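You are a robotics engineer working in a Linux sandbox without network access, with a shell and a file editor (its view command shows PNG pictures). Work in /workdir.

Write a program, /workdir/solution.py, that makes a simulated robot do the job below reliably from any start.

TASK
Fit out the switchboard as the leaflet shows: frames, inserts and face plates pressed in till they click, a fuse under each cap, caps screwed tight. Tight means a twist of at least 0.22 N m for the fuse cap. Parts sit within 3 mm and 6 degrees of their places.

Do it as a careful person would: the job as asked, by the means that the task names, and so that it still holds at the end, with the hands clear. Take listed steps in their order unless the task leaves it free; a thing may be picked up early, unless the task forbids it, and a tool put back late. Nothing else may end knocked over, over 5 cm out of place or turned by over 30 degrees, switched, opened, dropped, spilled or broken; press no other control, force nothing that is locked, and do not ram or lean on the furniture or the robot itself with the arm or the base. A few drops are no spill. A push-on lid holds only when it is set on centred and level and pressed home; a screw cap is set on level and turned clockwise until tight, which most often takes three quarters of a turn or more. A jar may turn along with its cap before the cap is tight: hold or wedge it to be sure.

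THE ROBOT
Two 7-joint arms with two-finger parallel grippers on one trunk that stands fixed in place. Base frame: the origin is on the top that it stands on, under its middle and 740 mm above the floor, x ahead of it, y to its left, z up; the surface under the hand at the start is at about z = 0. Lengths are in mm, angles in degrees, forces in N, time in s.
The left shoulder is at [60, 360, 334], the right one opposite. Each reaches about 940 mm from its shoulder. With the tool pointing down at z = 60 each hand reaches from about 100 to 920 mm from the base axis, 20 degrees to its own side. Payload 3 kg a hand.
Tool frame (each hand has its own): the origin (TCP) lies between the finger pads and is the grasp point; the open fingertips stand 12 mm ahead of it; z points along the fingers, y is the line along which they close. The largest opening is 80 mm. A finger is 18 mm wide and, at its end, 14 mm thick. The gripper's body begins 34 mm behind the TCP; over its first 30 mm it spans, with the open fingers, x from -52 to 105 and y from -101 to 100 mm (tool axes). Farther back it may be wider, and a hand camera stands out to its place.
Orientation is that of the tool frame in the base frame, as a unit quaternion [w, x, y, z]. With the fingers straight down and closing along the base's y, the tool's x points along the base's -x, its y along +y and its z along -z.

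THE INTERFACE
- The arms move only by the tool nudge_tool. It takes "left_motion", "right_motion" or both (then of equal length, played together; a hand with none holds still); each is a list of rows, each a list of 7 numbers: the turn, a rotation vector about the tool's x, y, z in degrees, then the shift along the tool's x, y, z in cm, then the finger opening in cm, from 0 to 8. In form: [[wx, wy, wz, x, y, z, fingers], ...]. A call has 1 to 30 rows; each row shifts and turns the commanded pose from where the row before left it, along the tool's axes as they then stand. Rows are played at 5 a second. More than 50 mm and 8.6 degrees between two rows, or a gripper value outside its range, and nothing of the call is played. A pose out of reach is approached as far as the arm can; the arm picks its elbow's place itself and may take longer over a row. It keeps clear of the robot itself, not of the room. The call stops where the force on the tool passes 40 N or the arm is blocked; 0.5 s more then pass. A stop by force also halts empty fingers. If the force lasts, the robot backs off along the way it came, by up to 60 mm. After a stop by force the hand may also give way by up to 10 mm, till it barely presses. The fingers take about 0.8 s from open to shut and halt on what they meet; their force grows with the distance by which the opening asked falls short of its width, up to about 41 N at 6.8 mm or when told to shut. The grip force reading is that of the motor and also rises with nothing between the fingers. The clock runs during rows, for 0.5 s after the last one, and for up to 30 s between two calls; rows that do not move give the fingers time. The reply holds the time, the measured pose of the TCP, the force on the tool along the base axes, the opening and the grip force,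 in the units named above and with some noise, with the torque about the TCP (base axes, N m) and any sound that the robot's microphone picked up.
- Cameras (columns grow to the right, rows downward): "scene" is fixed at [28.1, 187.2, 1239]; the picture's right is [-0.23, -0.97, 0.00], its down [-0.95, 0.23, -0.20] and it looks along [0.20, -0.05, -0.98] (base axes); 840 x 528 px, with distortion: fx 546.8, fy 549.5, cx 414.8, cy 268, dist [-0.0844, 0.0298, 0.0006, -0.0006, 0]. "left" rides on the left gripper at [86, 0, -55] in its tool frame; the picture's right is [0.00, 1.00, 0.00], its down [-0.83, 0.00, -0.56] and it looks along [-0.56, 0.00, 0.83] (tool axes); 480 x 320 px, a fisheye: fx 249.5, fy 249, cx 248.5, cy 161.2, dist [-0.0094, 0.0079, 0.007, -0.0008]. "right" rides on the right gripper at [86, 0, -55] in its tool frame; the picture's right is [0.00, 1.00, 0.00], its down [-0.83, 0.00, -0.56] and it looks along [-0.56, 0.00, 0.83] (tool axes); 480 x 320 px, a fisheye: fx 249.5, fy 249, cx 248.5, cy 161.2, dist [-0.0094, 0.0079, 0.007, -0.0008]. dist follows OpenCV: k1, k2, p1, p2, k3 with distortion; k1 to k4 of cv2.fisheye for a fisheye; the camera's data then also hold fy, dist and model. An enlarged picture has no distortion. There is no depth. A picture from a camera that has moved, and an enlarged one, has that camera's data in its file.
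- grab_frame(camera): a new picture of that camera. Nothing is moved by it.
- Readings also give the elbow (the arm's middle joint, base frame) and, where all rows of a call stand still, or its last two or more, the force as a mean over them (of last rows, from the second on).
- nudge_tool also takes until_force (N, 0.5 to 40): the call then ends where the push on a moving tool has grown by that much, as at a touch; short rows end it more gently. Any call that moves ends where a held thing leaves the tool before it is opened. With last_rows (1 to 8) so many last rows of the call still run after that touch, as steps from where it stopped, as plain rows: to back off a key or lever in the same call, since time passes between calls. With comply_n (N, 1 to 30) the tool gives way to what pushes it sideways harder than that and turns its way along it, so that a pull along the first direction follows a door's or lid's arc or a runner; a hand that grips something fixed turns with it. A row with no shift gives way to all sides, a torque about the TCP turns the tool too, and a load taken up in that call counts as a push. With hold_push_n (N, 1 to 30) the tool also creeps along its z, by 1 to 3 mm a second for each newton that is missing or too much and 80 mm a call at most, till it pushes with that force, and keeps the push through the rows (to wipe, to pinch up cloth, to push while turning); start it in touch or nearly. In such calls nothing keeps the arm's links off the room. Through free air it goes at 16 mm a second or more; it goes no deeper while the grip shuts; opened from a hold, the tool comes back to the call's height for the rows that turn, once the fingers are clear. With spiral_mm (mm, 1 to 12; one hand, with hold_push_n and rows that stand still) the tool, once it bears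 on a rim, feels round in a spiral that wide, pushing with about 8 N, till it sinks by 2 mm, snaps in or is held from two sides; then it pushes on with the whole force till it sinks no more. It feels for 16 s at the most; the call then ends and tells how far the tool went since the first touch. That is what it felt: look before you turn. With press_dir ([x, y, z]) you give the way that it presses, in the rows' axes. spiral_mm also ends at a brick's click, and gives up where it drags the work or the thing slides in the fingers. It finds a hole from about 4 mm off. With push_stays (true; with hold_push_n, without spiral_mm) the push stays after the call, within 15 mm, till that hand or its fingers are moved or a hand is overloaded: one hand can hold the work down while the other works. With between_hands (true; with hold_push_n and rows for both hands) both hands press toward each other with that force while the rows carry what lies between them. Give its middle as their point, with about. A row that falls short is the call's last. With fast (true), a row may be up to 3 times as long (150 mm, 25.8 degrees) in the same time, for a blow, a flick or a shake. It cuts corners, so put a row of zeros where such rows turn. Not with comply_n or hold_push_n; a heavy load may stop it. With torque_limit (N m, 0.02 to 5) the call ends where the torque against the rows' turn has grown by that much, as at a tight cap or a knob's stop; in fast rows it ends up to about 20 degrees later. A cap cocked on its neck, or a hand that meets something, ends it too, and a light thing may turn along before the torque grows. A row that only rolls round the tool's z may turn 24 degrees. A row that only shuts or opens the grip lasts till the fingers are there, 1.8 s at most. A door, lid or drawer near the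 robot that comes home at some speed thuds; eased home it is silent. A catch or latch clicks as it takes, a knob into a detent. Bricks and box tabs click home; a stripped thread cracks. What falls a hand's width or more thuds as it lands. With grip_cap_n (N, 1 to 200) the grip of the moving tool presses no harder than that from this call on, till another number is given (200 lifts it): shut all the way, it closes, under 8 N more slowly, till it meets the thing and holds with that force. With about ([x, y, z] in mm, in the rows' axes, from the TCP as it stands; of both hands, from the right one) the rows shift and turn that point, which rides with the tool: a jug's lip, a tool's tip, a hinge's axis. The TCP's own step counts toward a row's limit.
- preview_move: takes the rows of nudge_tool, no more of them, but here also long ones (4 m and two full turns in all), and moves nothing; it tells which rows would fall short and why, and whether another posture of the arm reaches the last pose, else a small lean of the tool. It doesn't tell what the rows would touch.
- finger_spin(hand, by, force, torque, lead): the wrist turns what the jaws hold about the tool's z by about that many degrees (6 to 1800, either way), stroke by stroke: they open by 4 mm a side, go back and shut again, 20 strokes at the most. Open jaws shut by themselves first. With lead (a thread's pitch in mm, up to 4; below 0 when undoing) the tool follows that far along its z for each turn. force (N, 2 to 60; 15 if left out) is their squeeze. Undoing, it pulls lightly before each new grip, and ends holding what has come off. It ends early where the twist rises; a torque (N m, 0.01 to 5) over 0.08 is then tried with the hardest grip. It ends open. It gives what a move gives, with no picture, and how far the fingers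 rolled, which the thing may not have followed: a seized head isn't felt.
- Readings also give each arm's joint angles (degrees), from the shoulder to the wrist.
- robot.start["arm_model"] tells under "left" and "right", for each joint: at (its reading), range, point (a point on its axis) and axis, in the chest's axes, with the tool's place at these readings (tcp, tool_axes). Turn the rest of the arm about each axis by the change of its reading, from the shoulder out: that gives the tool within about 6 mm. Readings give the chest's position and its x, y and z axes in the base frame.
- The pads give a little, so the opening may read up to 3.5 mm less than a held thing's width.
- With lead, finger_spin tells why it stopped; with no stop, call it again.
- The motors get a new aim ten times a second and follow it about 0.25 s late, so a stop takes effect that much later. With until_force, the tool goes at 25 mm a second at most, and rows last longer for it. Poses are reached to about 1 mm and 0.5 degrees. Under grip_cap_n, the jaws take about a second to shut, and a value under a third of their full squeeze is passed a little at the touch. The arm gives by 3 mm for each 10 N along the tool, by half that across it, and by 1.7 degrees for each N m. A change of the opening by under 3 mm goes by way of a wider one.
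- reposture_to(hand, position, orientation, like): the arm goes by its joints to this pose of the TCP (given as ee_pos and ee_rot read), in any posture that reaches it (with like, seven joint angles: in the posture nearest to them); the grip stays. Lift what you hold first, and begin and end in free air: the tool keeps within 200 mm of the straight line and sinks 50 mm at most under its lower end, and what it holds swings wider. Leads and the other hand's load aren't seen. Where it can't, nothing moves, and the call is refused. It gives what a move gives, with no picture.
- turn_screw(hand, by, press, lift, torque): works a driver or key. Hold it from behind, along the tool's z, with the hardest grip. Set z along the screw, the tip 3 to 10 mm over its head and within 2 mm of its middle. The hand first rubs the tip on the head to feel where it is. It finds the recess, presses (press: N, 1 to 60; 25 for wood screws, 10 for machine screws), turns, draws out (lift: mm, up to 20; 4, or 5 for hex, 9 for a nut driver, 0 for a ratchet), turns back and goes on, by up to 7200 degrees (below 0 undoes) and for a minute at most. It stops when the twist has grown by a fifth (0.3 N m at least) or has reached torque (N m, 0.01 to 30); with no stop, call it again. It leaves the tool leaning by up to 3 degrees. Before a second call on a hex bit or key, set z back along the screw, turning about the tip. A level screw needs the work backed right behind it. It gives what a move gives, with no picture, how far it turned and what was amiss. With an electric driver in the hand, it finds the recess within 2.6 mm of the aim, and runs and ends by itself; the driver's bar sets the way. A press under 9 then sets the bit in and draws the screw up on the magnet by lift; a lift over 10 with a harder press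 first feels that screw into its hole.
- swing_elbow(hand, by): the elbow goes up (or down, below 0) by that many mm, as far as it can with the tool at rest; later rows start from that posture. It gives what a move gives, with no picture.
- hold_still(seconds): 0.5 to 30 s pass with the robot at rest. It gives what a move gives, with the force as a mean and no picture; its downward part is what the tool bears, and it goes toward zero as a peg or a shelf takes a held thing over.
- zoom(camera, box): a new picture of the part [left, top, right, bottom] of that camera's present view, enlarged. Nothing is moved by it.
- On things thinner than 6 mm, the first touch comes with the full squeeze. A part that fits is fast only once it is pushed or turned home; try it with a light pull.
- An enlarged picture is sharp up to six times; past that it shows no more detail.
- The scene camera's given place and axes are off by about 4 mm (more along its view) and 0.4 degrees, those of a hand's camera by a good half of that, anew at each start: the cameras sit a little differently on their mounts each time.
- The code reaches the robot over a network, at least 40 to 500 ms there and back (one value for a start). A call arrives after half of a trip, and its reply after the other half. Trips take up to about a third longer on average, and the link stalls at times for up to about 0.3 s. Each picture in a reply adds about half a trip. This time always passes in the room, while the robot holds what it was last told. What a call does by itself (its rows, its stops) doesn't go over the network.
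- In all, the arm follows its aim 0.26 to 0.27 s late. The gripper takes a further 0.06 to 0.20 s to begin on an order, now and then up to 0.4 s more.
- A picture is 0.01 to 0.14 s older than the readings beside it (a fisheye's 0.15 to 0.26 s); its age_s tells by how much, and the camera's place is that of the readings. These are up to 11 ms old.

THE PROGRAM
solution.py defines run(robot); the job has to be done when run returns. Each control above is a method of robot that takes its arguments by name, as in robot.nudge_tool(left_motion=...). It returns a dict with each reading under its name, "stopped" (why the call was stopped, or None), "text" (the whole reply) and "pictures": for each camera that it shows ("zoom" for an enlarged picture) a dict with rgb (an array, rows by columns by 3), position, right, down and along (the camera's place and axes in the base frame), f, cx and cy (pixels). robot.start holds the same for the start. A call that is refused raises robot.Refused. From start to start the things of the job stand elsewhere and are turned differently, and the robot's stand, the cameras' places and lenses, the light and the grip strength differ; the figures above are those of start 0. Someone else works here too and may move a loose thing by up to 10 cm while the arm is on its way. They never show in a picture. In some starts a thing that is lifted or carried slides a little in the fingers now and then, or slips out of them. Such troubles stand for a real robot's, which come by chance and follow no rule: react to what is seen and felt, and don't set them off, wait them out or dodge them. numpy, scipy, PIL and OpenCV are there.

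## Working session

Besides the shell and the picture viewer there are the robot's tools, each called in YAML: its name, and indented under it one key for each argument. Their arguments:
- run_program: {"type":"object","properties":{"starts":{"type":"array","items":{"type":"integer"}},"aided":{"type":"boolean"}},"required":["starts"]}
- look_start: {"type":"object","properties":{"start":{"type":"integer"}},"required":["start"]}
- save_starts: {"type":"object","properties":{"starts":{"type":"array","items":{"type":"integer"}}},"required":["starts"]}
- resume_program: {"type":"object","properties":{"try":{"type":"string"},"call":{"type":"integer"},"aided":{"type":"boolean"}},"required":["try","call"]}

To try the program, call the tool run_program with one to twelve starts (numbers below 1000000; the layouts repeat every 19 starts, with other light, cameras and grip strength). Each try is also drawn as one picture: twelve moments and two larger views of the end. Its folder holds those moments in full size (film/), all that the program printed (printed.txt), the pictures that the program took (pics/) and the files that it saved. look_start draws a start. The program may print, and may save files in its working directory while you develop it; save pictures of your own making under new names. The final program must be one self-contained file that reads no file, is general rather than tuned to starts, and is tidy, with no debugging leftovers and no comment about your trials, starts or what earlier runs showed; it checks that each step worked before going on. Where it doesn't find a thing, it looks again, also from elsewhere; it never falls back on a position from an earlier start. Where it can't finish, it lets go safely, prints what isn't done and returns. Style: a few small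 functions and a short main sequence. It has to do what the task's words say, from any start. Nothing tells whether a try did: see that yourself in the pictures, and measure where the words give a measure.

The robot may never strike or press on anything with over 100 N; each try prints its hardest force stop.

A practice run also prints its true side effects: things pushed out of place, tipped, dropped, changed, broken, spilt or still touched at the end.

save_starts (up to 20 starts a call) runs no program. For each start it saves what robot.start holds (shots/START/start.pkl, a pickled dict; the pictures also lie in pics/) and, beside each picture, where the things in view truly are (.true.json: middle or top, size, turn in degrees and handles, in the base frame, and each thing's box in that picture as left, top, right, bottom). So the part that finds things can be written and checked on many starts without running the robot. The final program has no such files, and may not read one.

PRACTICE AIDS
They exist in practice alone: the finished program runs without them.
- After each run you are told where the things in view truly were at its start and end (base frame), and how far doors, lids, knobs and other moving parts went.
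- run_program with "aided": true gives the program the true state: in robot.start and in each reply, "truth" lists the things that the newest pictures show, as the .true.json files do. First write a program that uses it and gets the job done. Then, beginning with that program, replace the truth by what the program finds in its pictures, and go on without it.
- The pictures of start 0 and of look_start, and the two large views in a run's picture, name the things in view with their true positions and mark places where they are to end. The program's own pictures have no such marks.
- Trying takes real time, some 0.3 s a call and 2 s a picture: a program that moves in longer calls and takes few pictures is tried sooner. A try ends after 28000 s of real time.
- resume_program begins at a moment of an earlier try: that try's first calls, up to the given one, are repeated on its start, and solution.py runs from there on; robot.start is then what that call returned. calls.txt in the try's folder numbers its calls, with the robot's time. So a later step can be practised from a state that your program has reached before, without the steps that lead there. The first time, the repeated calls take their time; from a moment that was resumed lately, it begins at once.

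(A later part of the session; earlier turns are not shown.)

```bash
cd /workdir; cat dev/src/h_*.py
```

```text
# ---------------------------------------------------------------- taking parts and setting them down

HOVER = 55
# The ways in which the hand can lean to set a part down, and places along its z with the height that the wrist needs there.
LEANS = DOWN @ move(ry=np.arange(-90, 91, 1.5))
WRIST = ((-137, 94), (-207, 100))
PAD = 3.8
# For each kind: the width between the fingers and the pose of their pads on the part. It is fitted with the first.
GRIPS = {'frame': ((28.3, move(z=10.8, rz=90)), (56, move(z=10.8))),
         'insert': ((45, move(z=20.5)), (23.3, move(z=20.5, rz=90)), (25, move(z=12.5, rx=90) @ move(ry=90))),
         'plate': ((74, move(z=10.8)), (23.4, move(48.3, 0, 10.8, rz=90)), (14, move(0, 30, 10.8))),
         'fuse': (*((12, move(z=z)) for z in (32, 4, 18)), (35.6, move(z=17.8, rx=90))),
         'cap': ((34, move(z=20.5)), (30, move(z=15, rx=90)))}
# The tilt from which each kind, let go on the table, still falls back upright.
TIPPING = {'frame': 78, 'insert': 24, 'plate': 78, 'fuse': 12, 'cap': 30}
# How high above its seat each kind comes to rest when it misses the way in.
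STUCK = {'frame': 6.3, 'insert': 15, 'plate': 5.7, 'fuse': 22, 'cap': 11.5}


class Grasp(NamedTuple):
    """held is the part's pose in the tool frame. One that is not ready means setting it down and taking it again."""
    cost: float
    tool: np.ndarray = None
    held: np.ndarray = None
    ready: bool = False
    width: float = 0.
    opening: float = 80.
    hover: float = HOVER
    arm: Arm = None
    posture: np.ndarray = None


class Errand(NamedTuple):
    """What it costs each arm to bring a part to its seat, and whether the fingers have to keep high on it there."""
    costs: dict
    shallow: bool


def turns(part, step=15):
    """The turns that leave a part as it is."""
    return np.arange(0, 360, step if part.round else 180)


def fitting_grip(part):
    """The tool's pose on a part that is ready to be fitted."""
    return GRIPS[part.kind][0][1] @ DOWN @ move(z=-PAD)


def backed_off(tool, distance):
    """A tool pose moved up square to the line along which the fingers close."""
    return move(*distance * unit([0, 0, 1] - tool[2, 1] * tool[:3, 1])) @ tool


@lru_cache(None)
def face(kind, grip):
    """Points, 1 mm apart, of the face that a finger meets in one of the grips."""
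    width, pads = GRIPS[kind][grip]
    points = apply(pads, np.array(list(product(range(-60, 61), [width / 2 - .05], range(-40, 41)))))
    return points[depth(SHAPES[kind], points) < 0]


def leaning(points, held):
    """For each of the leans, the tilt of a held part as its points touch the table, and how far the hand is then too low."""
    ups = LEANS[:, 2, :3].T
    lowest = np.min([(cloud(hand(80)) @ ups).min(0) - 1.4, *(z * ups[2] - height for z, height in WRIST)], 0)
    dip = (apply(held, points) @ ups).min(-2) - lowest
    return np.degrees(np.arccos((held[..., :3, 2] @ ups).clip(-1, 1))), dip.clip(0)


def left_tilted(part, held):
    """The tilt that is left when a part, held in these ways, is stood up as far as the hand can lean."""
    tilt, dip = leaning(np.vstack([bounds((p,)) for p in solids(part.shape)]), held)
    return np.where(dip > 0, 180, np.minimum(tilt, 180 - tilt) if part.kind == 'fuse' else tilt).min(-1)


def grasps(part, shallow, twist=0):
    """Ways to take a part, the cheapest first. The closing fingers are to turn it on the table by twist."""
    found, pose = [], move(*part.middle, rz=twist) @ move(*-part.middle) @ part.pose
    for k, (width, pads) in enumerate(GRIPS[part.kind]):
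        points = face(part.kind, k)
        slides = [s for s in (0, -5, 5, -12, 12, -20, 20, -32, 32, -44, 44) if abs(s) <= apply(inv(pads), points)[:, 0].max() + 5.1]
        turn, flip, slide, tilt, lift = np.array(list(product(
            turns(part), (0, 180)[:k + 1], slides, np.arange(-180, 180, 7.5), (0, 3.5, 7.5)))).T
        turned = pose @ move(rz=turn)
        tools = turned @ pads @ DOWN @ move(rz=flip) @ move(slide, ry=tilt) @ move(z=-PAD)
        lean, roll = np.degrees([np.arccos(-tools[:, 2, 2].clip(-1, 1)), np.arcsin(abs(tools[:, 2, 1]).clip(0, 1))])
        turned, tools, slide, tilt, lift, lean, roll = (v[(lean < 61) & (roll < 35)] for v in (turned, tools, slide, tilt, lift, lean, roll))
        tools[:, 2, 3] += (1.7 - apply(tools, bounds(hand(width)[:2]))[..., 2].min(1)).clip(0) + lift
        some = points[::len(points) // 97 + 1]
        x, _, z = np.moveaxis(apply(inv(tools) @ turned, some), -1, 0)
        hold = ((abs(x) < 8) & (abs(z - 3) < 8.5)).mean(1) * len(points) * (4 if width in (12, 34) else 1)
        ready = (k == 0) & (tilt == 0) & (slide == 0) & (lift >= shallow) & (twist == 0)
        left = left_tilted(part, inv(tools) @ turned)
        tilted = left / TIPPING[part.kind]
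        cost = (12 * ~ready + 2 * k + lean / 18 + abs(tilt).clip(0, 45) / 9 + (roll + lift) / 3 + np.sqrt(abs(slide)) / 2
                + 8 * tilted.clip(0, 1) + 25 * (tilted > 1) + (left - 60).clip(0) / 2 + (40 - hold).clip(0) / 4)
        usable = (hold > 15) & (apply(tools, cloud(hand(width)[2:]))[..., 2].min(1) > 2)
        usable &= width < 40 or abs(twist) < 20
        columns = (v[usable] for v in (cost, tools, inv(tools) @ pose, ready))
        found += [Grasp(*row, width, round(width + 6 + abs(twist) / 2)) for row in zip(*columns)]
    return sorted(found, key=lambda grasp: grasp.cost)


def landing(room, tool, opening):
    """How far above this pose the hand comes to stand on something."""
    return next((z for z in np.arange(0, 30, .5) if room.gap(Thing(hand(round(opening)), move(z=z) @ tool)) > 0), np.inf)


def plan_errand(arms, room, part, seats):
    """Close to its foot an arm is too stiff to feel a plate into place, so that costs more."""
    load, costs = replace(part, pose=inv(fitting_grip(part))), dict.fromkeys(arms, 0)
    for arm, seat in product(arms, seats):
        cramped = max(380 - np.linalg.norm(seat[:2, 3] - arm.foot), 0) / 4 * (part.kind == 'plate')
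        costs[arm] = np.clip(plan_delivery(arm, load, seat, turns(part, 45))[0] + cramped, costs[arm], 40)
    high = landing(room, seats[0] @ fitting_grip(part), GRIPS[part.kind][0][0] + 4)
    return Errand(costs, high > STUCK[part.kind] - 2)


def plan_grasp(room, errand, options, limit=np.inf):
    """The best of some grasps for either arm; its arm is None if there is none that costs less than the limit."""
    best, least = Grasp(limit), min(errand.costs.values())
    for n, grasp in enumerate(options):
        if grasp.cost + least + 2 + n / 150 > best.cost:
            break
        openings = {min(80, grasp.opening + spare) for spare in (0, 6)}
        gap, opening = max((room.gap(Thing(hand(opening), grasp.tool)), opening) for opening in openings)
        if gap < 1.2:
            continue
        risk = 2 * max(2.7 - gap, 0) + 7 * sum(np.linalg.norm(unmove(inv(m) @ grasp.tool)) < 25 for m in room.mishaps)
        for hover, (arm, onward) in product((HOVER, HOVER / 2), errand.costs.items()):
            cost, above = grasp.cost + risk + 3 * (hover < HOVER) + (onward if grasp.ready else least), backed_off(grasp.tool, hover)
            if cost + 2 < best.cost and room.gap(Thing(hand(opening), above)) > 4:
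                effort, posture = arm.reach(above, grasp.tool)
                if cost + effort < best.cost:
                    best = grasp._replace(cost=cost + effort, opening=opening, hover=hover, arm=arm, posture=posture)
    return best


def plan_delivery(arm, load, target, headings):
    """How an arm best brings a load to a pose, as (cost, posture above it, the pose turned by one of the headings)."""
    best = np.inf, None, None
    for heading in headings:
        pose = move(*target[:3, 3], rz=heading) @ move(*-target[:3, 3]) @ target
        tool = pose @ inv(load.pose)
        if arm.room.gap(Thing(hand(80)[4:], tool)) > 2:
            best = min(best, (*arm.reach(move(z=HOVER) @ tool, tool), pose), key=lambda b: b[0])
    return best


def approach(arm, tool):
    """Come down to a tool pose from above it, ready to stop at a touch."""
    arm.go(backed_off(tool, np.clip(arm.aim[2, 3] - tool[2, 3], 0, 40)))
    if arm.glide(backed_off(tool, 1), 4., until_force=5) and arm.tool[2, 3] > tool[2, 3] + 3:
        raise Trouble(f'something is in the way of the {arm.side} hand')
    arm.go(tool)


def pick(room, part, grasp):
    """Look at a part closely, take it and lift it."""
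    arm, name = grasp.arm, part.name
    room.mishaps.append(grasp.tool)
    arm.grip(grasp.opening)
    picture = look_from(arm, grasp.posture, np.vstack([part.corners, ring(*part.middle[:2], 45, part.middle[2])]))
    pose, support = measure(picture, part, [room.board, *room.fitted, *room.loose], *slack(part, 7, 8))
    if support < .4:
        part.failures += 1
        look_over((arm, arm.other), room, *part.middle[:2])
        raise Trouble(f'the {name} is not where it was seen')
    tool, part.pose = pose @ inv(part.pose) @ grasp.tool, pose
    if part is not room.stray:
        part.colour = part.colour.merge(colour_of(picture, part))
    if part.name != name:
        raise Trouble(f'what looked like a {name} is a {part.name}')
    room.stray = part
    approach(arm, tool)
    arm.grip(0)
    if abs(arm.width + 1 - grasp.width) > 3:
        arm.grip(grasp.opening)
        raise Trouble(f'the {name} is not between the fingers')
    x, _, z = (inv(arm.tool) @ tool)[:3, 3]
    arm.load, part.pose, room.stray, room.clicked = part, move(x, 0, z) @ grasp.held, None, False
    if part.kind == 'fuse' and part.pose[2, 2] > 0:
        part.pose = part.pose @ move(z=35.6, rx=180)
    room.loose.remove(part)
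    if arm.rise(grasp.hover, until_force=20):
        room.stray, room.clicked = arm.let_go(), True
        raise Trouble(f'the {name} is held fast')
    room.mishaps.pop()


def drag_out(arms, room, part):
    """Slide a part that no hand can grasp toward open table, with the finger tips pressed on top of it."""
    points, others = part.points, [thing for thing in room if thing is not part]
    clear = lambda shift: min(thing.distance(points + shift, 90.).min() for thing in others)
    blocked = lambda shift: min(clear(k * shift) for k in (.2, .4, .7)) < min(clear(0), 3) - 1
    shift = max(ring(0, 0, 50), key=lambda shift: clear(shift) - 100 * blocked(shift) + shift[0] / 5)
    path, top = move(*np.linspace(0, shift, 22).T), points[points[:, 2] > points[:, 2].max() - 3]
    for spread, arm in product(np.linspace(5, 30, 400), arms):
        place = move(*(random.choice(top) + top.mean(0)) / 2, *random.normal(0, spread, 2))
        tool = place @ move(rz=random.uniform(0, 360)) @ DOWN @ move(z=-TIP)
        if min(room.gap(Thing(hand(0), pose)) for pose in move(z=8) @ path[::7] @ tool) > 2:
            if (posture := arm.reach(move(z=HOVER) @ tool, tool, path[-1] @ tool)[1]) is not None:
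                arm.grip(0)
                arm.travel(posture)
                room.stray, part.pose = part, path[-1] @ part.pose
                approach(arm, move(z=8) @ tool)
                arm.lower(tool[2, 3] - 3, 4)
                arm.follow([arm.aim] * 8 + list(path @ arm.aim), hold_push_n=5, until_force=15)
                return
    raise Trouble(f'the {part.name} cannot be reached')


def study(arm, target):
    """See whether the load has slid in the fingers; returns the picture, which shows the target too, and the load."""
    held = replace(arm.load, pose=arm.tool @ arm.load.pose)
    picture = arm.look(np.vstack([held.corners, replace(held, pose=target).corners, ring(*target[:2, 3], 45, 50)]))
    for span, most in (((3, 1, 0, .1, .1, .3), 2.5), ((.1, 1, 10, .1, 12, .3), 10), ((12, .6, 12, .5, 40, .5), 30)):
        pose, support = measure(picture, held, (), arm.tool @ move(z=5), span)
        if support > .5 and np.linalg.norm(apply(pose, cloud(held.shape)) - held.points, axis=1).mean() < most:
            if span[2]:
                arm.load.pose = inv(arm.tool) @ pose
                arm.load.pose[1, 3] -= (inv(arm.tool) @ pose @ inv(held.pose) @ arm.tool)[1, 3]
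            return picture, replace(held, pose=pose)
    raise Trouble(f'it is not clear how the {held.name} sits in the fingers')


def settled(part):
    """The pose in which a part comes to rest when it is let go on the table."""
    up = part.pose[2, :3]
    if up[2] > np.cos(np.radians(TIPPING[part.kind] + 4)):
        side = [0, 0, 1]
    elif up[2] < -.7 or TIPPING[part.kind] > 45:
        side = [0, 0, -1]
    else:
        side = up * [1, 1, 0] * (part.round or abs(up) == abs(up[:2]).max())
    pose = part.pose @ move(0, 0, 0, *Rotation.align_vectors([up], [side])[0].as_rotvec(degrees=True))
    return move(z=-apply(pose, cloud(part.shape))[:, 2].min()) @ pose


def resting(load, most):
    """The load as the hand, leaning by so much at most, best puts it down at the origin, and as it will then come to rest."""
    options = []
    for turn, dip in zip(LEANS, leaning(cloud(load.shape), load.pose)[1]):
        points = apply(turn, load.points)
        held = move(*-points.mean(0)[:2], -points[:, 2].min()) @ turn @ load.pose
        rest = settled(replace(load, pose=held))
        cost = 2000 * dip - 100 * rest[2, 2] + np.linalg.norm(unmove(inv(held) @ rest)[3:]) + 8 * turn[2, 2]
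        options.append((cost, held, rest) if -turn[2, 2] > np.cos(np.radians(most + 1)) else (np.inf,))
    return min(options, key=lambda option: option[0])[1:]


def free_places(arm, room, part, errand):
    """Moves that take a part at the origin to free places, the best first: near, and handy for the arm that goes on."""
    x, y, heading = np.mgrid[160:660:30, room.table[0, 1] + 100:room.table[1, 1] - 100:30, :360:45].reshape(3, -1)
    places, spots = move(x, y, rz=heading), np.stack([x, y], 1)
    points = apply(places, part.points[::len(part.points) // 40 + 1])
    free = np.min([*(thing.distance(points).min(1) for thing in room), cdist(room.trail[-3:], spots).min(0)], 0)
    awkward = abs(cdist([arm.foot, min(errand.costs, key=errand.costs.get).foot], spots) - 520).max(0)
    cost = awkward + np.linalg.norm(spots - arm.tool[:2, 3], axis=1) / 4 - 4 * free + random.uniform(0, 40, len(x))
    return places[np.argsort(cost + 1e4 * (free < 16))]


def plan_set_down(arm, room, errand, lean):
    """Where to put the load so that it is easily taken on: the posture above, the pose let go and that at rest; or None."""
    load = arm.load
    held, rest = resting(load, lean)
    options = grasps(replace(load, pose=rest), errand.shallow)
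    options = [g for g in options if g.ready] or [g for g in options[:120] if g.cost < options[0].cost + 12]
    floor, least, best = min(errand.costs.values()) + options[0].cost, 90, None
    for n, place in enumerate(free_places(arm, room, replace(load, pose=rest), errand)):
        if least < 12 + n * max(len(options) / 100, .1) and best:
            break
        if room.gap(Thing(hand(round(arm.width + 10)), move(z=3) @ place @ held @ inv(load.pose))) < 1:
            continue
        cost, posture, _ = plan_delivery(arm, load, place @ held, [0])
        if cost < least:
            moved = [grasp._replace(tool=place @ grasp.tool) for grasp in options]
            again = plan_grasp(room, errand, moved, floor + min(least - cost, 30))
            cost += again.cost - floor + 20 * (again.arm is None)
        if cost < least:
            least, best = cost, (posture, place @ held, place @ rest)
    return best


def set_down(arm, room, seats):
    """Put the load on a free piece of the table, upright if the grip allows."""
    errand = plan_errand((arm, arm.other), room, arm.load, seats)
    if not (plan := plan_set_down(arm, room, errand, 90) or plan_set_down(arm, room, errand, 30)):
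        raise Trouble(f'there is no room to put the {arm.load.name} down')
    posture, target, rest = plan
    arm.travel(posture)
    sure = False
    with suppress(Trouble):
        study(arm, target)
        sure = target[2, 2] > .99
    if arm.load:
        tool = target @ inv(arm.load.pose)
        arm.go(move(z=HOVER - 15) @ tool)
        arm.lower(tool[2, 3] + 5, 4, 4)
        sure &= abs(arm.lower(tool[2, 3] - 3, 3) - 3) < 2.9
        part = arm.let_go()
        part.pose, room.stray = rest, None if sure or part.kind == 'fuse' else part
        room.loose.append(part)
    arm.rise(HOVER)
```

```bash
cd /workdir; cat dev/src/i_*.py; cat dev/tail.py
```

```text
# ---------------------------------------------------------------- the job

# For each kind: the opening with which the finger tips press on it, and the height at which they do.
PRESS = {'frame': (12, 11), 'insert': (30, 25), 'plate': (52, 9), 'fuse': (0, 36), 'cap': (8, 30)}
INSERTS = (('socket', 'socket', 'socket'), ('switch', 'pilot lamp', 'switch'), ('blank', 'bell push', 'blank'))
# Each step names a part and the seats that it may go to. The plates look alike, but each clicks on one box only;
# the middle one comes last, as a wrong plate could not be taken out from between the others.
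STEPS = (*((f'{colour} frame', [(0, y, 44)]) for colour, y in zip(('black', 'grey', 'green'), BOXES)),
         *((name, [(x, y, 39)]) for names, y in zip(INSERTS, BOXES) for name, x in zip(names, SLOTS)),
         *(('plate', [(0, y, 52) for y in boxes]) for boxes in (BOXES[::2], BOXES[::2], BOXES[1:2])),
         *(('fuse', [(x, y, 24)]) for x, y in HOLDERS),
         *(('cap', [(x, y, 34)]) for x, y in HOLDERS))


def aim_at(arm, room, seat):
    """The seat as it is seen from above it, together with the load."""
    picture, held = study(arm, seat)
    things = [room.board, *(part for part in room.fitted if np.linalg.norm(part.middle - seat[:3, 3]) < 110)]
    sights = [Sight(picture, thing, [held, *things]) for thing in things]
    poses, sights = zip(*((thing.pose, sight) for thing, sight in zip(things, sights) if len(sight.points)))
    return settle(sights, poses, move(*seat[:3, 3]), (1.5, 1.5, .05, .05, .05, .3)) @ seat


def push_in(arm, seat, lowest):
    """Lower the load straight into its seat, feeling for the way if it meets a rim; True if it went in."""
    stuck, tool = STUCK[arm.load.kind], seat @ inv(arm.load.pose)
    approach(arm, move(z=max(stuck, lowest) + 2.5) @ tool)
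    if lowest < stuck - 2:
        arm.go(move(z=stuck - 2) @ tool)
        if arm.force[2] > 3:
            arm.feel(8)
    arm.lower(tool[2, 3] + lowest - 4, 8, 1.5)
    return arm.tool[2, 3] - tool[2, 3] < max(min(stuck - 2.5, 8), lowest + 1.5)


def hook_on(arm, seat, lowest):
    """Put a plate over the inserts: one end first, then drawn back against them, then level; True if it went down."""
    tilted = lambda y: seat @ move(3.5, y, 16, ry=3) @ move(z=-6.5) @ inv(arm.load.pose)
    approach(arm, tilted(0))
    arm.follow([tilted(y) for y in np.r_[[0] * 4, 2 * np.sin(np.linspace(0, 2 * np.pi, 19))]], hold_push_n=3)
    arm.glide(move(*-8 * seat[:3, 0]) @ arm.aim, .5, hold_push_n=3, until_force=6)
    window = arm.aim @ arm.load.pose @ move(z=6.5)
    arm.glide(window @ move(ry=-3) @ inv(window) @ arm.aim, hold_push_n=3)
    arm.press(8)
    x, _, z = (inv(seat) @ arm.tool @ arm.load.pose)[:3, 3]
    return z < lowest + 2 and (abs(x) < 2 or z < 2)


def clicks(arm):
    """Press the load home; True if it is heard to click or else cannot be lifted off again."""
    arm.press(20)
    if not arm.room.clicked and arm.rise(HOVER):
        arm.press(20)
        arm.room.clicked = True
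    return arm.room.clicked


def put_in(arm, room, seat):
    """Lower the load into its seat as far as the fingers can follow; returns the seat as it was seen."""
    stuck = STUCK[arm.load.kind]
    _, posture, seat = plan_delivery(arm, arm.load, seat, turns(arm.load, 45))
    if posture is None:
        raise Misfit(f'the {arm.side} arm cannot bring the {arm.load.name} to its place')
    arm.travel(posture)
    for _ in range(3):
        arm.go(move(z=stuck + 20) @ seat @ inv(arm.load.pose))
        seen = aim_at(arm, room, seat)
        lowest = landing(room, seen @ inv(arm.load.pose), arm.width + 4)
        if lowest > stuck + 3:
            break
        if (hook_on if arm.load.kind == 'plate' else push_in)(arm, seen, lowest) or room.clicked:
            if not (lowest or arm.load.round or room.clicked or clicks(arm)):
                raise Misfit(f'this {arm.load.name} does not click here')
            return seen
        arm.rise(stuck + 10)
    raise Trouble(f'the {arm.load.name} does not go in')


def squared_up(arm, part):
    """The fitting grip on a part that is nearest to the tool's pose."""
    tools = part.pose @ move(rz=turns(part, 1)) @ fitting_grip(part)
    return min(tools, key=lambda tool: np.linalg.norm(tool[:3, :3] - arm.tool[:3, :3]))


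def touch(arm, part):
    """Bring the finger tips down on a part; returns how much higher it stands than it should."""
    (opening, top), stuck = PRESS[part.kind], STUCK[part.kind]
    tool = move(z=top + TIP - fitting_grip(part)[2, 3]) @ squared_up(arm, part)
    arm.rise(tool[2, 3] + stuck + 4 - arm.tool[2, 3])
    arm.grip(opening)
    arm.go(move(z=stuck + 2) @ tool)
    return arm.lower(tool[2, 3] - 4, 6) - 4


def press_home(arm, part):
    """Press a part down until it clicks; True if it has."""
    if not arm.room.clicked and touch(arm, part) > 2 and not arm.room.clicked:
        arm.feel(5)
    if not arm.room.clicked:
        arm.press(20)
    return arm.room.clicked


def stands_in(arm, fuse):
    return abs(touch(arm, fuse)) < 2


def screw_tight(arm, cap):
    """Screw a cap down; True if it got tight and is all the way down. One that is tight too soon is undone."""
    tight = False
    for _ in range(6):
        height = touch(arm, cap)
        if tight and height < 1 or not -2 < height < 8:
            return -2 < height < 1
        arm.rise(5)
        arm.grip(44)
        arm.unwind()
        approach(arm, move(z=height) @ squared_up(arm, cap))
        tight = arm.spin(-1260 + 180 * height) if tight else arm.spin(180 * height + 150)
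    return False


def fasten(arm, room, part, seat):
    """Make fast a part that lies in its seat."""
    room.stray = part
    if not {'fuse': stands_in, 'cap': screw_tight}.get(part.kind, press_home)(arm, part):
        raise Trouble(f'the {part.name} does not hold')
    room.stray, part.pose = None, seat
    room.fitted.append(part)


def install(arm, room, seats):
    """Fit the load to the first of these seats that takes it."""
    for seat in seats:
        with suppress(Misfit):
            seen = put_in(arm, room, seat)
            part = arm.let_go()
            part.pose = seen
            return fasten(arm, room, part, seat)
    raise Trouble(f'this {arm.load.name} does not fit')


def finish_in_place(arms, room, part, seat):
    """Make fast a part that has come to lie in its seat by itself."""
    load = replace(part, pose=inv(fitting_grip(part)))
    (_, posture, part.pose), arm = min(((plan_delivery(arm, load, seat, turns(part, 45)), arm) for arm in arms), key=lambda p: p[0][0])
    if posture is None:
        raise Trouble(f'the {part.name} cannot be reached')
    arm.travel(posture)
    room.loose.remove(part)
    fasten(arm, room, part, seat)


def take_and_fit(arms, room, part, seats):
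    """Take a part and fit it, or else only take it so that it can be set down better; True once it is fitted."""
    errand = plan_errand(arms, room, part, seats)
    grasp = plan_grasp(room, errand, grasps(part, errand.shallow))
    seat = min(seats, key=lambda seat: np.linalg.norm(seat[:3, 3] - part.pose[:3, 3]))
    seated = part.pose[2, 2] > .98 and (abs(seat[:3, 3] - part.pose[:3, 3]) < (2.5, 2.5, 8)).all()
    if seated and (room.clicked or part.round or grasp.arm is None):
        finish_in_place(arms, room, part, seat)
        return True
    for twist in (15, -15, 30, -30, 45, -45):
        grasp = grasp if grasp.arm else plan_grasp(room, errand, grasps(part, errand.shallow, twist))
    if grasp.arm:
        pick(room, part, grasp)
    else:
        drag_out(arms, room, part)
    if grasp.ready:
        install(grasp.arm, room, seats)
    return grasp.ready


def do_step(arms, room, name, places):
    """Fetch a part and fit it to one of these places on the board, beginning anew where that goes wrong."""
    seats = [room.board.pose @ move(*place) for place in places]
    seats = [seat for seat in seats if not any(np.allclose(seat, part.pose) for part in room.fitted)]
    cost = lambda part: np.linalg.norm(part.middle - seats[0][:3, 3]) + 2000 * (max(.5 - part.score, 0) + part.failures)
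    room.views = []
    for _ in range(20):
        part = None
        try:
            free_hands(arms, room, seats)
            room.views = room.views or look_round(arms, room.board.corners)
            part = room.stray and recover(arms, room, 2 if name == 'fuse' else None) or find(arms, room, name, cost)
            if part is None:
                break
            if take_and_fit(arms, room, part, seats):
                return
        except Trouble as why:
            print(f'{why}; trying again')
            if part:
                part.failures += 1
    raise Trouble(f'the {name} could not be fitted')


def free_hands(arms, room, seats):
    """Lift the hands off the work and put down what they hold."""
    for arm in arms:
        if arm.hand_gap(arm.tool) < 8 or room.stray and not arm.parked:
            arm.rise(HOVER)
        if arm.load:
            set_down(arm, room, seats)


def withdraw(arm, room):
    """Leave the work with an empty hand. A load that finds no better place is lowered onto what is under it."""
    if arm.load:
        with suppress(Trouble):
            free_hands([arm], room, [room.board.pose @ move(z=100)])
    if arm.load:
        arm.lower(0, 4, 8)
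        arm.let_go()
    free_hands([arm], room, [])
    arm.park()


def run(robot):
    room, steps = Room(), list(STEPS)
    left, right = arms = Arm(robot, 'left', room), Arm(robot, 'right', room)
    left.other, right.other = right, left
    try:
        survey(arms, room)
        while steps:
            do_step(arms, room, *steps[0])
            steps.pop(0)
    except Trouble as why:
        print(f'Stopped: {why}. Not fitted: {", ".join(name for name, _ in steps)}.')
    for arm in arms:
        with suppress(Trouble):
            withdraw(arm, room)


# ================================================================ DEV TAIL
import time as _time, pickle as _pickle, traceback as _tb, resource as _res
np.set_printoptions(precision=2, suppress=True, linewidth=200)
_S = dict(cpu=0, t=0, n=0, k=0, arms=None, room=None, log=[])
def _log(*a):
    _S['log'].append(f"[{_S['n']:3d} {_S['t']:6.1f}] " + ' '.join(str(x) for x in a))
    open('log.txt', 'w').write('\n'.join(_S['log']) + '\n')
class _Robot:
    def __init__(s, r): s.r = r; s.start = r.start; s.Refused = r.Refused
    def __getattr__(s, name):
        def call(**k):
            try: r = getattr(s.r, name)(**k)
            except s.r.Refused as e:
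                _log('REFUSED', name, e, [a.joints for a in _S['arms'] if a.side == k.get('hand')], np.array(k.get('like', [])), np.array(k.get('position', []))); raise
            if r.get('truth'): _S['truth'] = r['truth']
            _S['n'] += 1; _S['t'] = r.get('time_s', _S['t'])
            side = k.get('hand') or ('left' if 'left_motion' in k else 'right')
            extra = [l for l in r['text'].split('\n') if l and not l.startswith(('left_', 'right_', 'left joint', 'right joint', 'chest', 'time_s', 'head', 'stops so', 'stopped'))]
            if name != 'zoom' and (r['stopped'] or extra or k.get('until_force') or _S.get('ref') is not None and r[side + '_ee_pos'][2] < _S['ref'][2] + 26):
                _log('   ', name[:6], side[0], *(f'{a[:6]}={b}' for a, b in k.items() if a in ('until_force', 'spiral_mm', 'by')), *(['rel', (r[side + '_ee_pos'] - _S['ref']).round(1)] if _S.get('ref') is not None else [r[side + '_ee_pos']]), 'F', r[side + '_contact_force'], 'w', r[side + '_grip_width'], *([np.round(r[side + '_joint angles'])] if name == 'finger_spin' else []), (r['stopped'] or '').replace('the force on the tool', 'F').replace('stopped in row', 'row').replace(f' ({side} hand)', '')[:34], *[e[:150].replace(f'the {side} tool went since the first touch', 'went') for e in extra])
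            return r
        return call
def _overlay(tag, picture, pairs):
    im = cv2.resize((picture.shade / 16) ** 2, None, fx=2, fy=2).clip(0, 255).astype('u1')[..., ::-1].copy()
    for sight, pose, col in pairs:
        for u in sight.pixels(pose): cv2.circle(im, tuple(((u + .5) * 2 * 16 - 8).round().astype(int).tolist()), 20, col, -1, cv2.LINE_AA, 4)
    _S['k'] += 1; cv2.imwrite(f"o{_S['n']:03d}_{_S['k']}_{tag}.jpg", im)
def _wrap(name):
    def deco(f):
        inner = globals()[name]; globals()[name] = lambda *a, **k: f(inner, *a, **k)
    return deco
@_wrap('measure')
def _(f, picture, thing, others, pivot, span):
    pose, sup = f(picture, thing, others, pivot, span)
    if thing.shape is not BOARD: _log('  measure', getattr(thing, 'name', 'board'), unmove(inv(pivot) @ pose @ inv(thing.pose) @ pivot), 'sup %.2f' % sup)
    s = Sight(picture, Thing(thing.shape, pose), others)
    if len(s.points): _overlay(getattr(thing, 'kind', 'board'), picture, [(s, pose, (0, 255, 255))])
    return pose, sup
@_wrap('colour_of')
def _(f, picture, part):
    c = f(picture, part)
    if c.groove is not None and part.kind == 'insert': _log('  colour', np.array(c))
    return c
@_wrap('aim_at')
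def _(f, arm, room, seat):
    seen = f(arm, room, seat); _S['ref'] = (seen @ inv(arm.load.pose))[:3, 3]; _log('  seat', unmove(inv(seat) @ seen), 'level %.1f' % _S['ref'][2]); return seen
@_wrap('settle')
def _(f, sights, poses, pivot, spread):
    m = f(sights, poses, pivot, spread)
    if spread[2] == .05: _overlay('seat', sights[0].picture, [(s, m @ p, (255, 0, 255)) for s, p in zip(sights, poses)])
    return m
@_wrap('calibrate')
def _(f, arm, board):
    f(arm, board); _log('calibrated', arm.side, unmove(arm.camera_fix), unmove(board.pose))
_init = Picture.__init__
def _pinit(self, data, fix, fingers, wood=None):
    _init(self, data, fix, fingers, wood); self.raw = ({k: v for k, v in data.items() if k != 'rgb'}, data['rgb'], wood); self.raw[0].setdefault('truth', _S.get('truth'))
Picture.__init__ = _pinit
def _plainpic(p): return p and (p.raw[0], cv2.imencode('.png', p.raw[1])[1], p.raw[2], p.fix, [tuple(q) for q in p.fingers.shape], p.fingers.pose)
def _unpic(t): return t and Picture({**t[0], 'rgb': cv2.imdecode(t[1], 1)}, t[3], Thing(tuple(Prism(*q) for q in t[4]), t[5]), t[2])
def _state(arms, room):
    plain = lambda ps: [(p.kind, p.pose, p.score, tuple(p.colour)) for p in ps]
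    return dict(n=_S['n'], t=_S['t'], fixed=[([tuple(q) for q in t.shape], t.pose) for t in room.fixed], table=room.table, floor=room.floor, loose=plain(room.loose), fitted=plain(room.fitted),
        trail=room.trail, arms=[(a.camera_fix, a.wood, a.opening) for a in arms], joints=[a.joints for a in arms])
def _restore(d, arms, room):
    room.fixed[3:] = [Thing(tuple(Prism(*q) for q in s), p) for s, p in d['fixed'][3:]]; room.board = room.fixed[5]; room.board.shape = BOARD
    if len(room.fixed[6].shape) > 1: room.fixed[6] = replace(SLOPE, pose=room.fixed[6].pose @ SLOPE.pose)
    room.table, room.floor, room.trail = d['table'], d['floor'], d['trail']
    room.loose, room.fitted = ([Part(SHAPES[k], p, k, s, Colour(*c)) for k, p, s, c in d[key]] for key in ('loose', 'fitted'))
    for a, v in zip(arms, d['arms']): a.camera_fix, a.wood, a.opening = v
@_wrap('survey')
def _(f, arms, room):
    _S['arms'], _S['room'] = arms, room
    if arms[0].robot.start['time_s'] > 0:
        d = _pickle.load(open('/workdir/resume.pkl', 'rb')); _S['n'] = d['n']
        _restore(d, arms, room)
        _S['skip'] = len(room.fitted)
        if 'stray' in d: k, p, c = d['stray']; room.stray = Part(SHAPES[k], p, k, .6, Colour(*c))
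        _S['stop'] = d.get('stop')
    else: f(arms, room)
    _log('survey', [(p.name, p.middle[:2].round().tolist(), round(float(p.score), 2)) for p in room.loose])
@_wrap('look_down')
def _(f, arms, x, y, h, r):
    p = f(arms, x, y, h, r); _log('  look', round(x), round(y), None if p is None else p.pose[:3, 3].round()); return p
@_wrap('find')
def _(f, arms, room, name, cost):
    _S['ref'] = None; p = f(arms, room, name, cost); p and _log('found', p.name, unmove(p.pose).round(1), 'score %.2f' % p.score, np.array(p.colour, float)); return p
@_wrap('take_and_fit')
def _(f, arms, room, part, seats):
    _S['cpu'] = _time.process_time(); return f(arms, room, part, seats)
@_wrap('pick')
def _(f, room, part, g):
    _log('  grasp', g.arm.side, 'cost %.0f' % g.cost, 'w', g.width, g.opening, 'ready' if g.ready else 'STAGE', 'z', g.tool[:3, 2], 'hover', g.hover, g.posture.round(), 'cpu %.1f' % (_time.process_time() - _S['cpu'])); return f(room, part, g)
@_wrap('plan_set_down')
def _(f, *a):
    t = _time.process_time(); r = f(*a); _log('  plan down cpu %.1f' % (_time.process_time() - t), r and r[0].round()); return r
@_wrap('set_down')
def _(f, arm, room, seat):
    _S['ref'] = None; f(arm, room, seat); _log('  set down', unmove(room.loose[-1].pose).round(1), 'UNSURE' if room.stray else '')
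@_wrap('drag_out')
def _(f, arms, room, part):
    _log('DRAG', part.name, part.middle); f(arms, room, part); _log('  dragged to', part.middle)
@_wrap('touch')
def _(f, arm, part):
    h = f(arm, part); _log('  touch', part.name, '%.1f' % h, 'clicked' if arm.room.clicked else ''); return h
@_wrap('recover')
def _(f, arms, room, *a):
    _S['ref'] = None; _log('RECOVER', room.stray.name, unmove(room.stray.pose).round(1)); p = f(arms, room, *a); p and _log('recovered', unmove(p.pose).round(1), 'middle', p.middle); return p
@_wrap('rough_poses')
def _(f, room, shape, pairs, x, y, reach):
    if reach > 100 and room.stray:
        _S['k'] += 1; part = room.stray
        _pickle.dump(dict(state=_state(_S['arms'], room), kind=part.kind, colour=tuple(part.colour), pose=part.pose, pairs=[(_plainpic(a), _plainpic(b)) for a, b in pairs], where=(x, y, reach)), open(f"rough{_S['n']:03d}.pkl", 'wb'))
    r = f(room, shape, pairs, x, y, reach)
    if reach > 100 and room.stray: _log('  rough', round(x), round(y), len(pairs), r and (Thing(shape, r[0][1]).middle.round(), round(float(r[0][0]), 2)))
    return r
@_wrap('locate')
def _(f, room, shape, pairs, x, y, reach):
    part = room.stray
    if not part: return f(room, shape, pairs, x, y, reach)
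    _pickle.dump(dict(state=_state(_S['arms'], room), kind=part.kind, colour=tuple(part.colour), pose=part.pose, pairs=[(_plainpic(a), _plainpic(b)) for a, b in pairs], where=(x, y, reach)), open(f"locate{_S['n']:03d}.pkl", 'wb'))
    t = _time.process_time(); pose = f(room, shape, pairs, x, y, reach)
    near = [(q['name'][:8], q['centre'], q.get('tilt', 0)) for q in _S.get('truth') or [] if np.hypot(q['centre'][0] - x, q['centre'][1] - y) < 40]
    _log('  locate', round(x), round(y), None if pose is None else (Thing(shape, pose).middle.round(), 'tilt %.0f' % np.degrees(np.arccos(pose[2, 2].clip(-1, 1)))), 'cpu %.0f' % (_time.process_time() - t), near)
    if pose is not None:
        for p, _ in pairs:
            s = Sight(p, Thing(shape, pose), [room.board, *room.fitted])
            if len(s.points): _overlay('stray', p, [(s, pose, (0, 0, 255))])
    return pose
_route = Arm.route
def _proute(self, goal, count):
    t = _time.process_time(); way = _route(self, goal, count); t = _time.process_time() - t
    if way is None or t > 3: _log('  route', self.side, count, 'NONE' if way is None else len(way), 'cpu %.1f' % t, self.joints, goal, self.other.joints, self.load and self.load.name)
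    return way
Arm.route = _proute
@_wrap('do_step')
def _(f, arms, room, name, places):
    if _S.get('skip'): _S['skip'] -= 1; return
    if _S.get('stop') and len(room.fitted) >= _S['stop']: raise Trouble('enough')
    _log('STEP', name, places[0], 'rss', _res.getrusage(0).ru_maxrss // 1024)
    _pickle.dump(_state(arms, room), open(f'state{len(room.fitted):02d}.pkl', 'wb'))
    f(arms, room, name, places)
_print = print
def print(*a): _log('PRINT', *a)
@_wrap('run')
def _(f, robot):
    t = _time.time()
    try: f(_Robot(robot))
    except Exception: _log(_tb.format_exc()); raise
    _print('fitted', len(_S['room'].fitted), 'calls', _S['n'], 'sim', _S['t'], 'real', round(_time.time() - t), 'cpu', round(_time.process_time()), 'rss', _res.getrusage(0).ru_maxrss // 1024)
```

```bash
cd /workdir; dev/log 047_start107 168 184 | cut -c1-260; sed -n 172,182p runs/047_start107/calls.txt | cut -c1-330
```

```text
171 measure green frame [-0.21 0.77 -0. -0. -0. 0.13] sup 0.77
173 nudge_ r until_=5 [78.2, 190.8, 15.7] F [0.3, 0.0, -0.8] w 68.2 
176 nudge_ r until_=20 [78.9, 190.2, 71.6] F [3.9, -1.7, -2.9] w 55.6 
177 plan down cpu 1.7 [33. 19. -4. 143. -11. 12. 40.]
179 repost r [242.1, 28.8, 101.1] F [-3.2, 6.3, 5.4] w 71.3 stopped: F passed its limit at 40 
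179 PRINT the right arm was stopped: stopped (right hand): the force on the tool passed its limit at 40 N (the readings are from after the stop); the commanded pose is now the measured one; 
179 plan down cpu 2.7 [7. 26. 15. 129. 1. 30. -114.]
180 repost r [300.8, 9.1, 97.6] F [-0.6, 0.4, 0.2] w 1.6 stopped: the held thing left the t
181 PRINT the green frame slipped out of the fingers; trying again
182 RECOVER green frame [322.3 32.6 80.6 1.4 4.7 46.]
172 382.1 s reposture_to
173 384.9 s nudge_tool
174 386.0 s reposture_to
175 387.7 s nudge_tool
176 390.7 s nudge_tool
177 392.1 s nudge_tool
178 396.6 s reposture_to
179 397.9 s reposture_to
180 403.0 s reposture_to
181 404.2 s nudge_tool
182 405.6 s nudge_tool
```

```bash
cd /workdir; cat dev/off.py; cat dev/py; cat dev/ed.py; ls /tmp/t*.py
```

```text
"""offline helpers: rebuild arms/room from a saved state, load saved locate inputs"""
import sys, pickle, time, glob, os
sys.path.insert(0, '/workdir'); os.chdir('/tmp')
from solution import *
import solution as S
from builtins import print
def mk(d):
    room = Room(); arms = []
    for k, side in enumerate(('left', 'right')):
        a = Arm.__new__(Arm); a.robot, a.side, a.room = None, side, room; a.foot = (MIRROR[side] @ move(*FOOT))[:2, 3]
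        a.opening, a.load, a.camera_fix, a.wood, a.way = 80., None, move(), None, []
        a.dead_ends = [np.full(7, np.inf)]; a.joints = PARKED.copy(); a.tool = a.aim = forward(side, PARKED)[0]; a.width = 80
        arms.append(a)
    arms[0].other, arms[1].other = arms[1], arms[0]
    S._restore(d, arms, room); S._S['arms'] = arms
    return arms, room
def case(f):
    d = pickle.load(open(f if f[0] == '/' else glob.glob('/workdir/runs/' + f)[0], 'rb')); arms, room = mk(d['state'])
    part = Part(SHAPES[d['kind']], d['pose'], d['kind'], .5, Colour(*d['colour']))
    return arms, room, part, [(S._unpic(a), S._unpic(b)) for a, b in d['pairs']], d['where']
def rgb(p): return ((p.shade / 16) ** 2).clip(0, 255).astype('u1')
def sheet(ims, cols, name, w=520):
    ims = [np.dstack([(i * 255).clip(0, 255).astype('u1')] * 3) if i.ndim == 2 else i for i in ims]
    ims = [cv2.resize(i, (w, int(w * i.shape[0] / i.shape[1])), interpolation=cv2.INTER_AREA) for i in ims]
    h = max(i.shape[0] for i in ims); ims = [np.pad(i, ((0, h - i.shape[0]), (0, 2), (0, 0))) for i in ims]
    ims += [0 * ims[0]] * (-len(ims) % cols)
    cv2.imwrite(name, np.vstack([np.hstack(ims[k:k + cols]) for k in range(0, len(ims), cols)])[..., ::-1])
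#!/bin/bash
export PYTHONPATH=/workdir/dev:$PYTHONPATH MALLOC_TRIM_THRESHOLD_=2000000000 MALLOC_MMAP_THRESHOLD_=1000000000 OPENBLAS_NUM_THREADS=1
exec timeout 560 python "$@"
def sub(p, a, b):
    import glob
    f = glob.glob('/workdir/dev/src/' + p + '*')[0] if p[0] != '/' else p
    s = open(f).read(); assert s.count(a) == 1, (s.count(a), a); open(f, 'w').write(s.replace(a, b))
def between(p, a, b, new):
    import glob
    f = glob.glob('/workdir/dev/src/' + p + '*')[0] if p[0] != '/' else p
    s = open(f).read(); i = s.index(a); j = s.index(b, i) if b else len(s); open(f, 'w').write(s[:i] + new + s[j:])
/tmp/t.py
/tmp/t1.py
/tmp/t10.py
/tmp/t11.py
/tmp/t12.py
/tmp/t13.py
/tmp/t14.py
/tmp/t15.py
/tmp/t2.py
/tmp/t3.py
/tmp/t4.py
/tmp/t5.py
/tmp/t6.py
/tmp/t7.py
/tmp/t8.py
/tmp/t8b.py
/tmp/t9.py
```

```bash
cd /workdir; dev/build; cp -r dev/src dev/src_048; df -h /workdir | tail -1
```

```text
1876 solution.py
/dev/vda        252G  3.6G   78G   5% /
```

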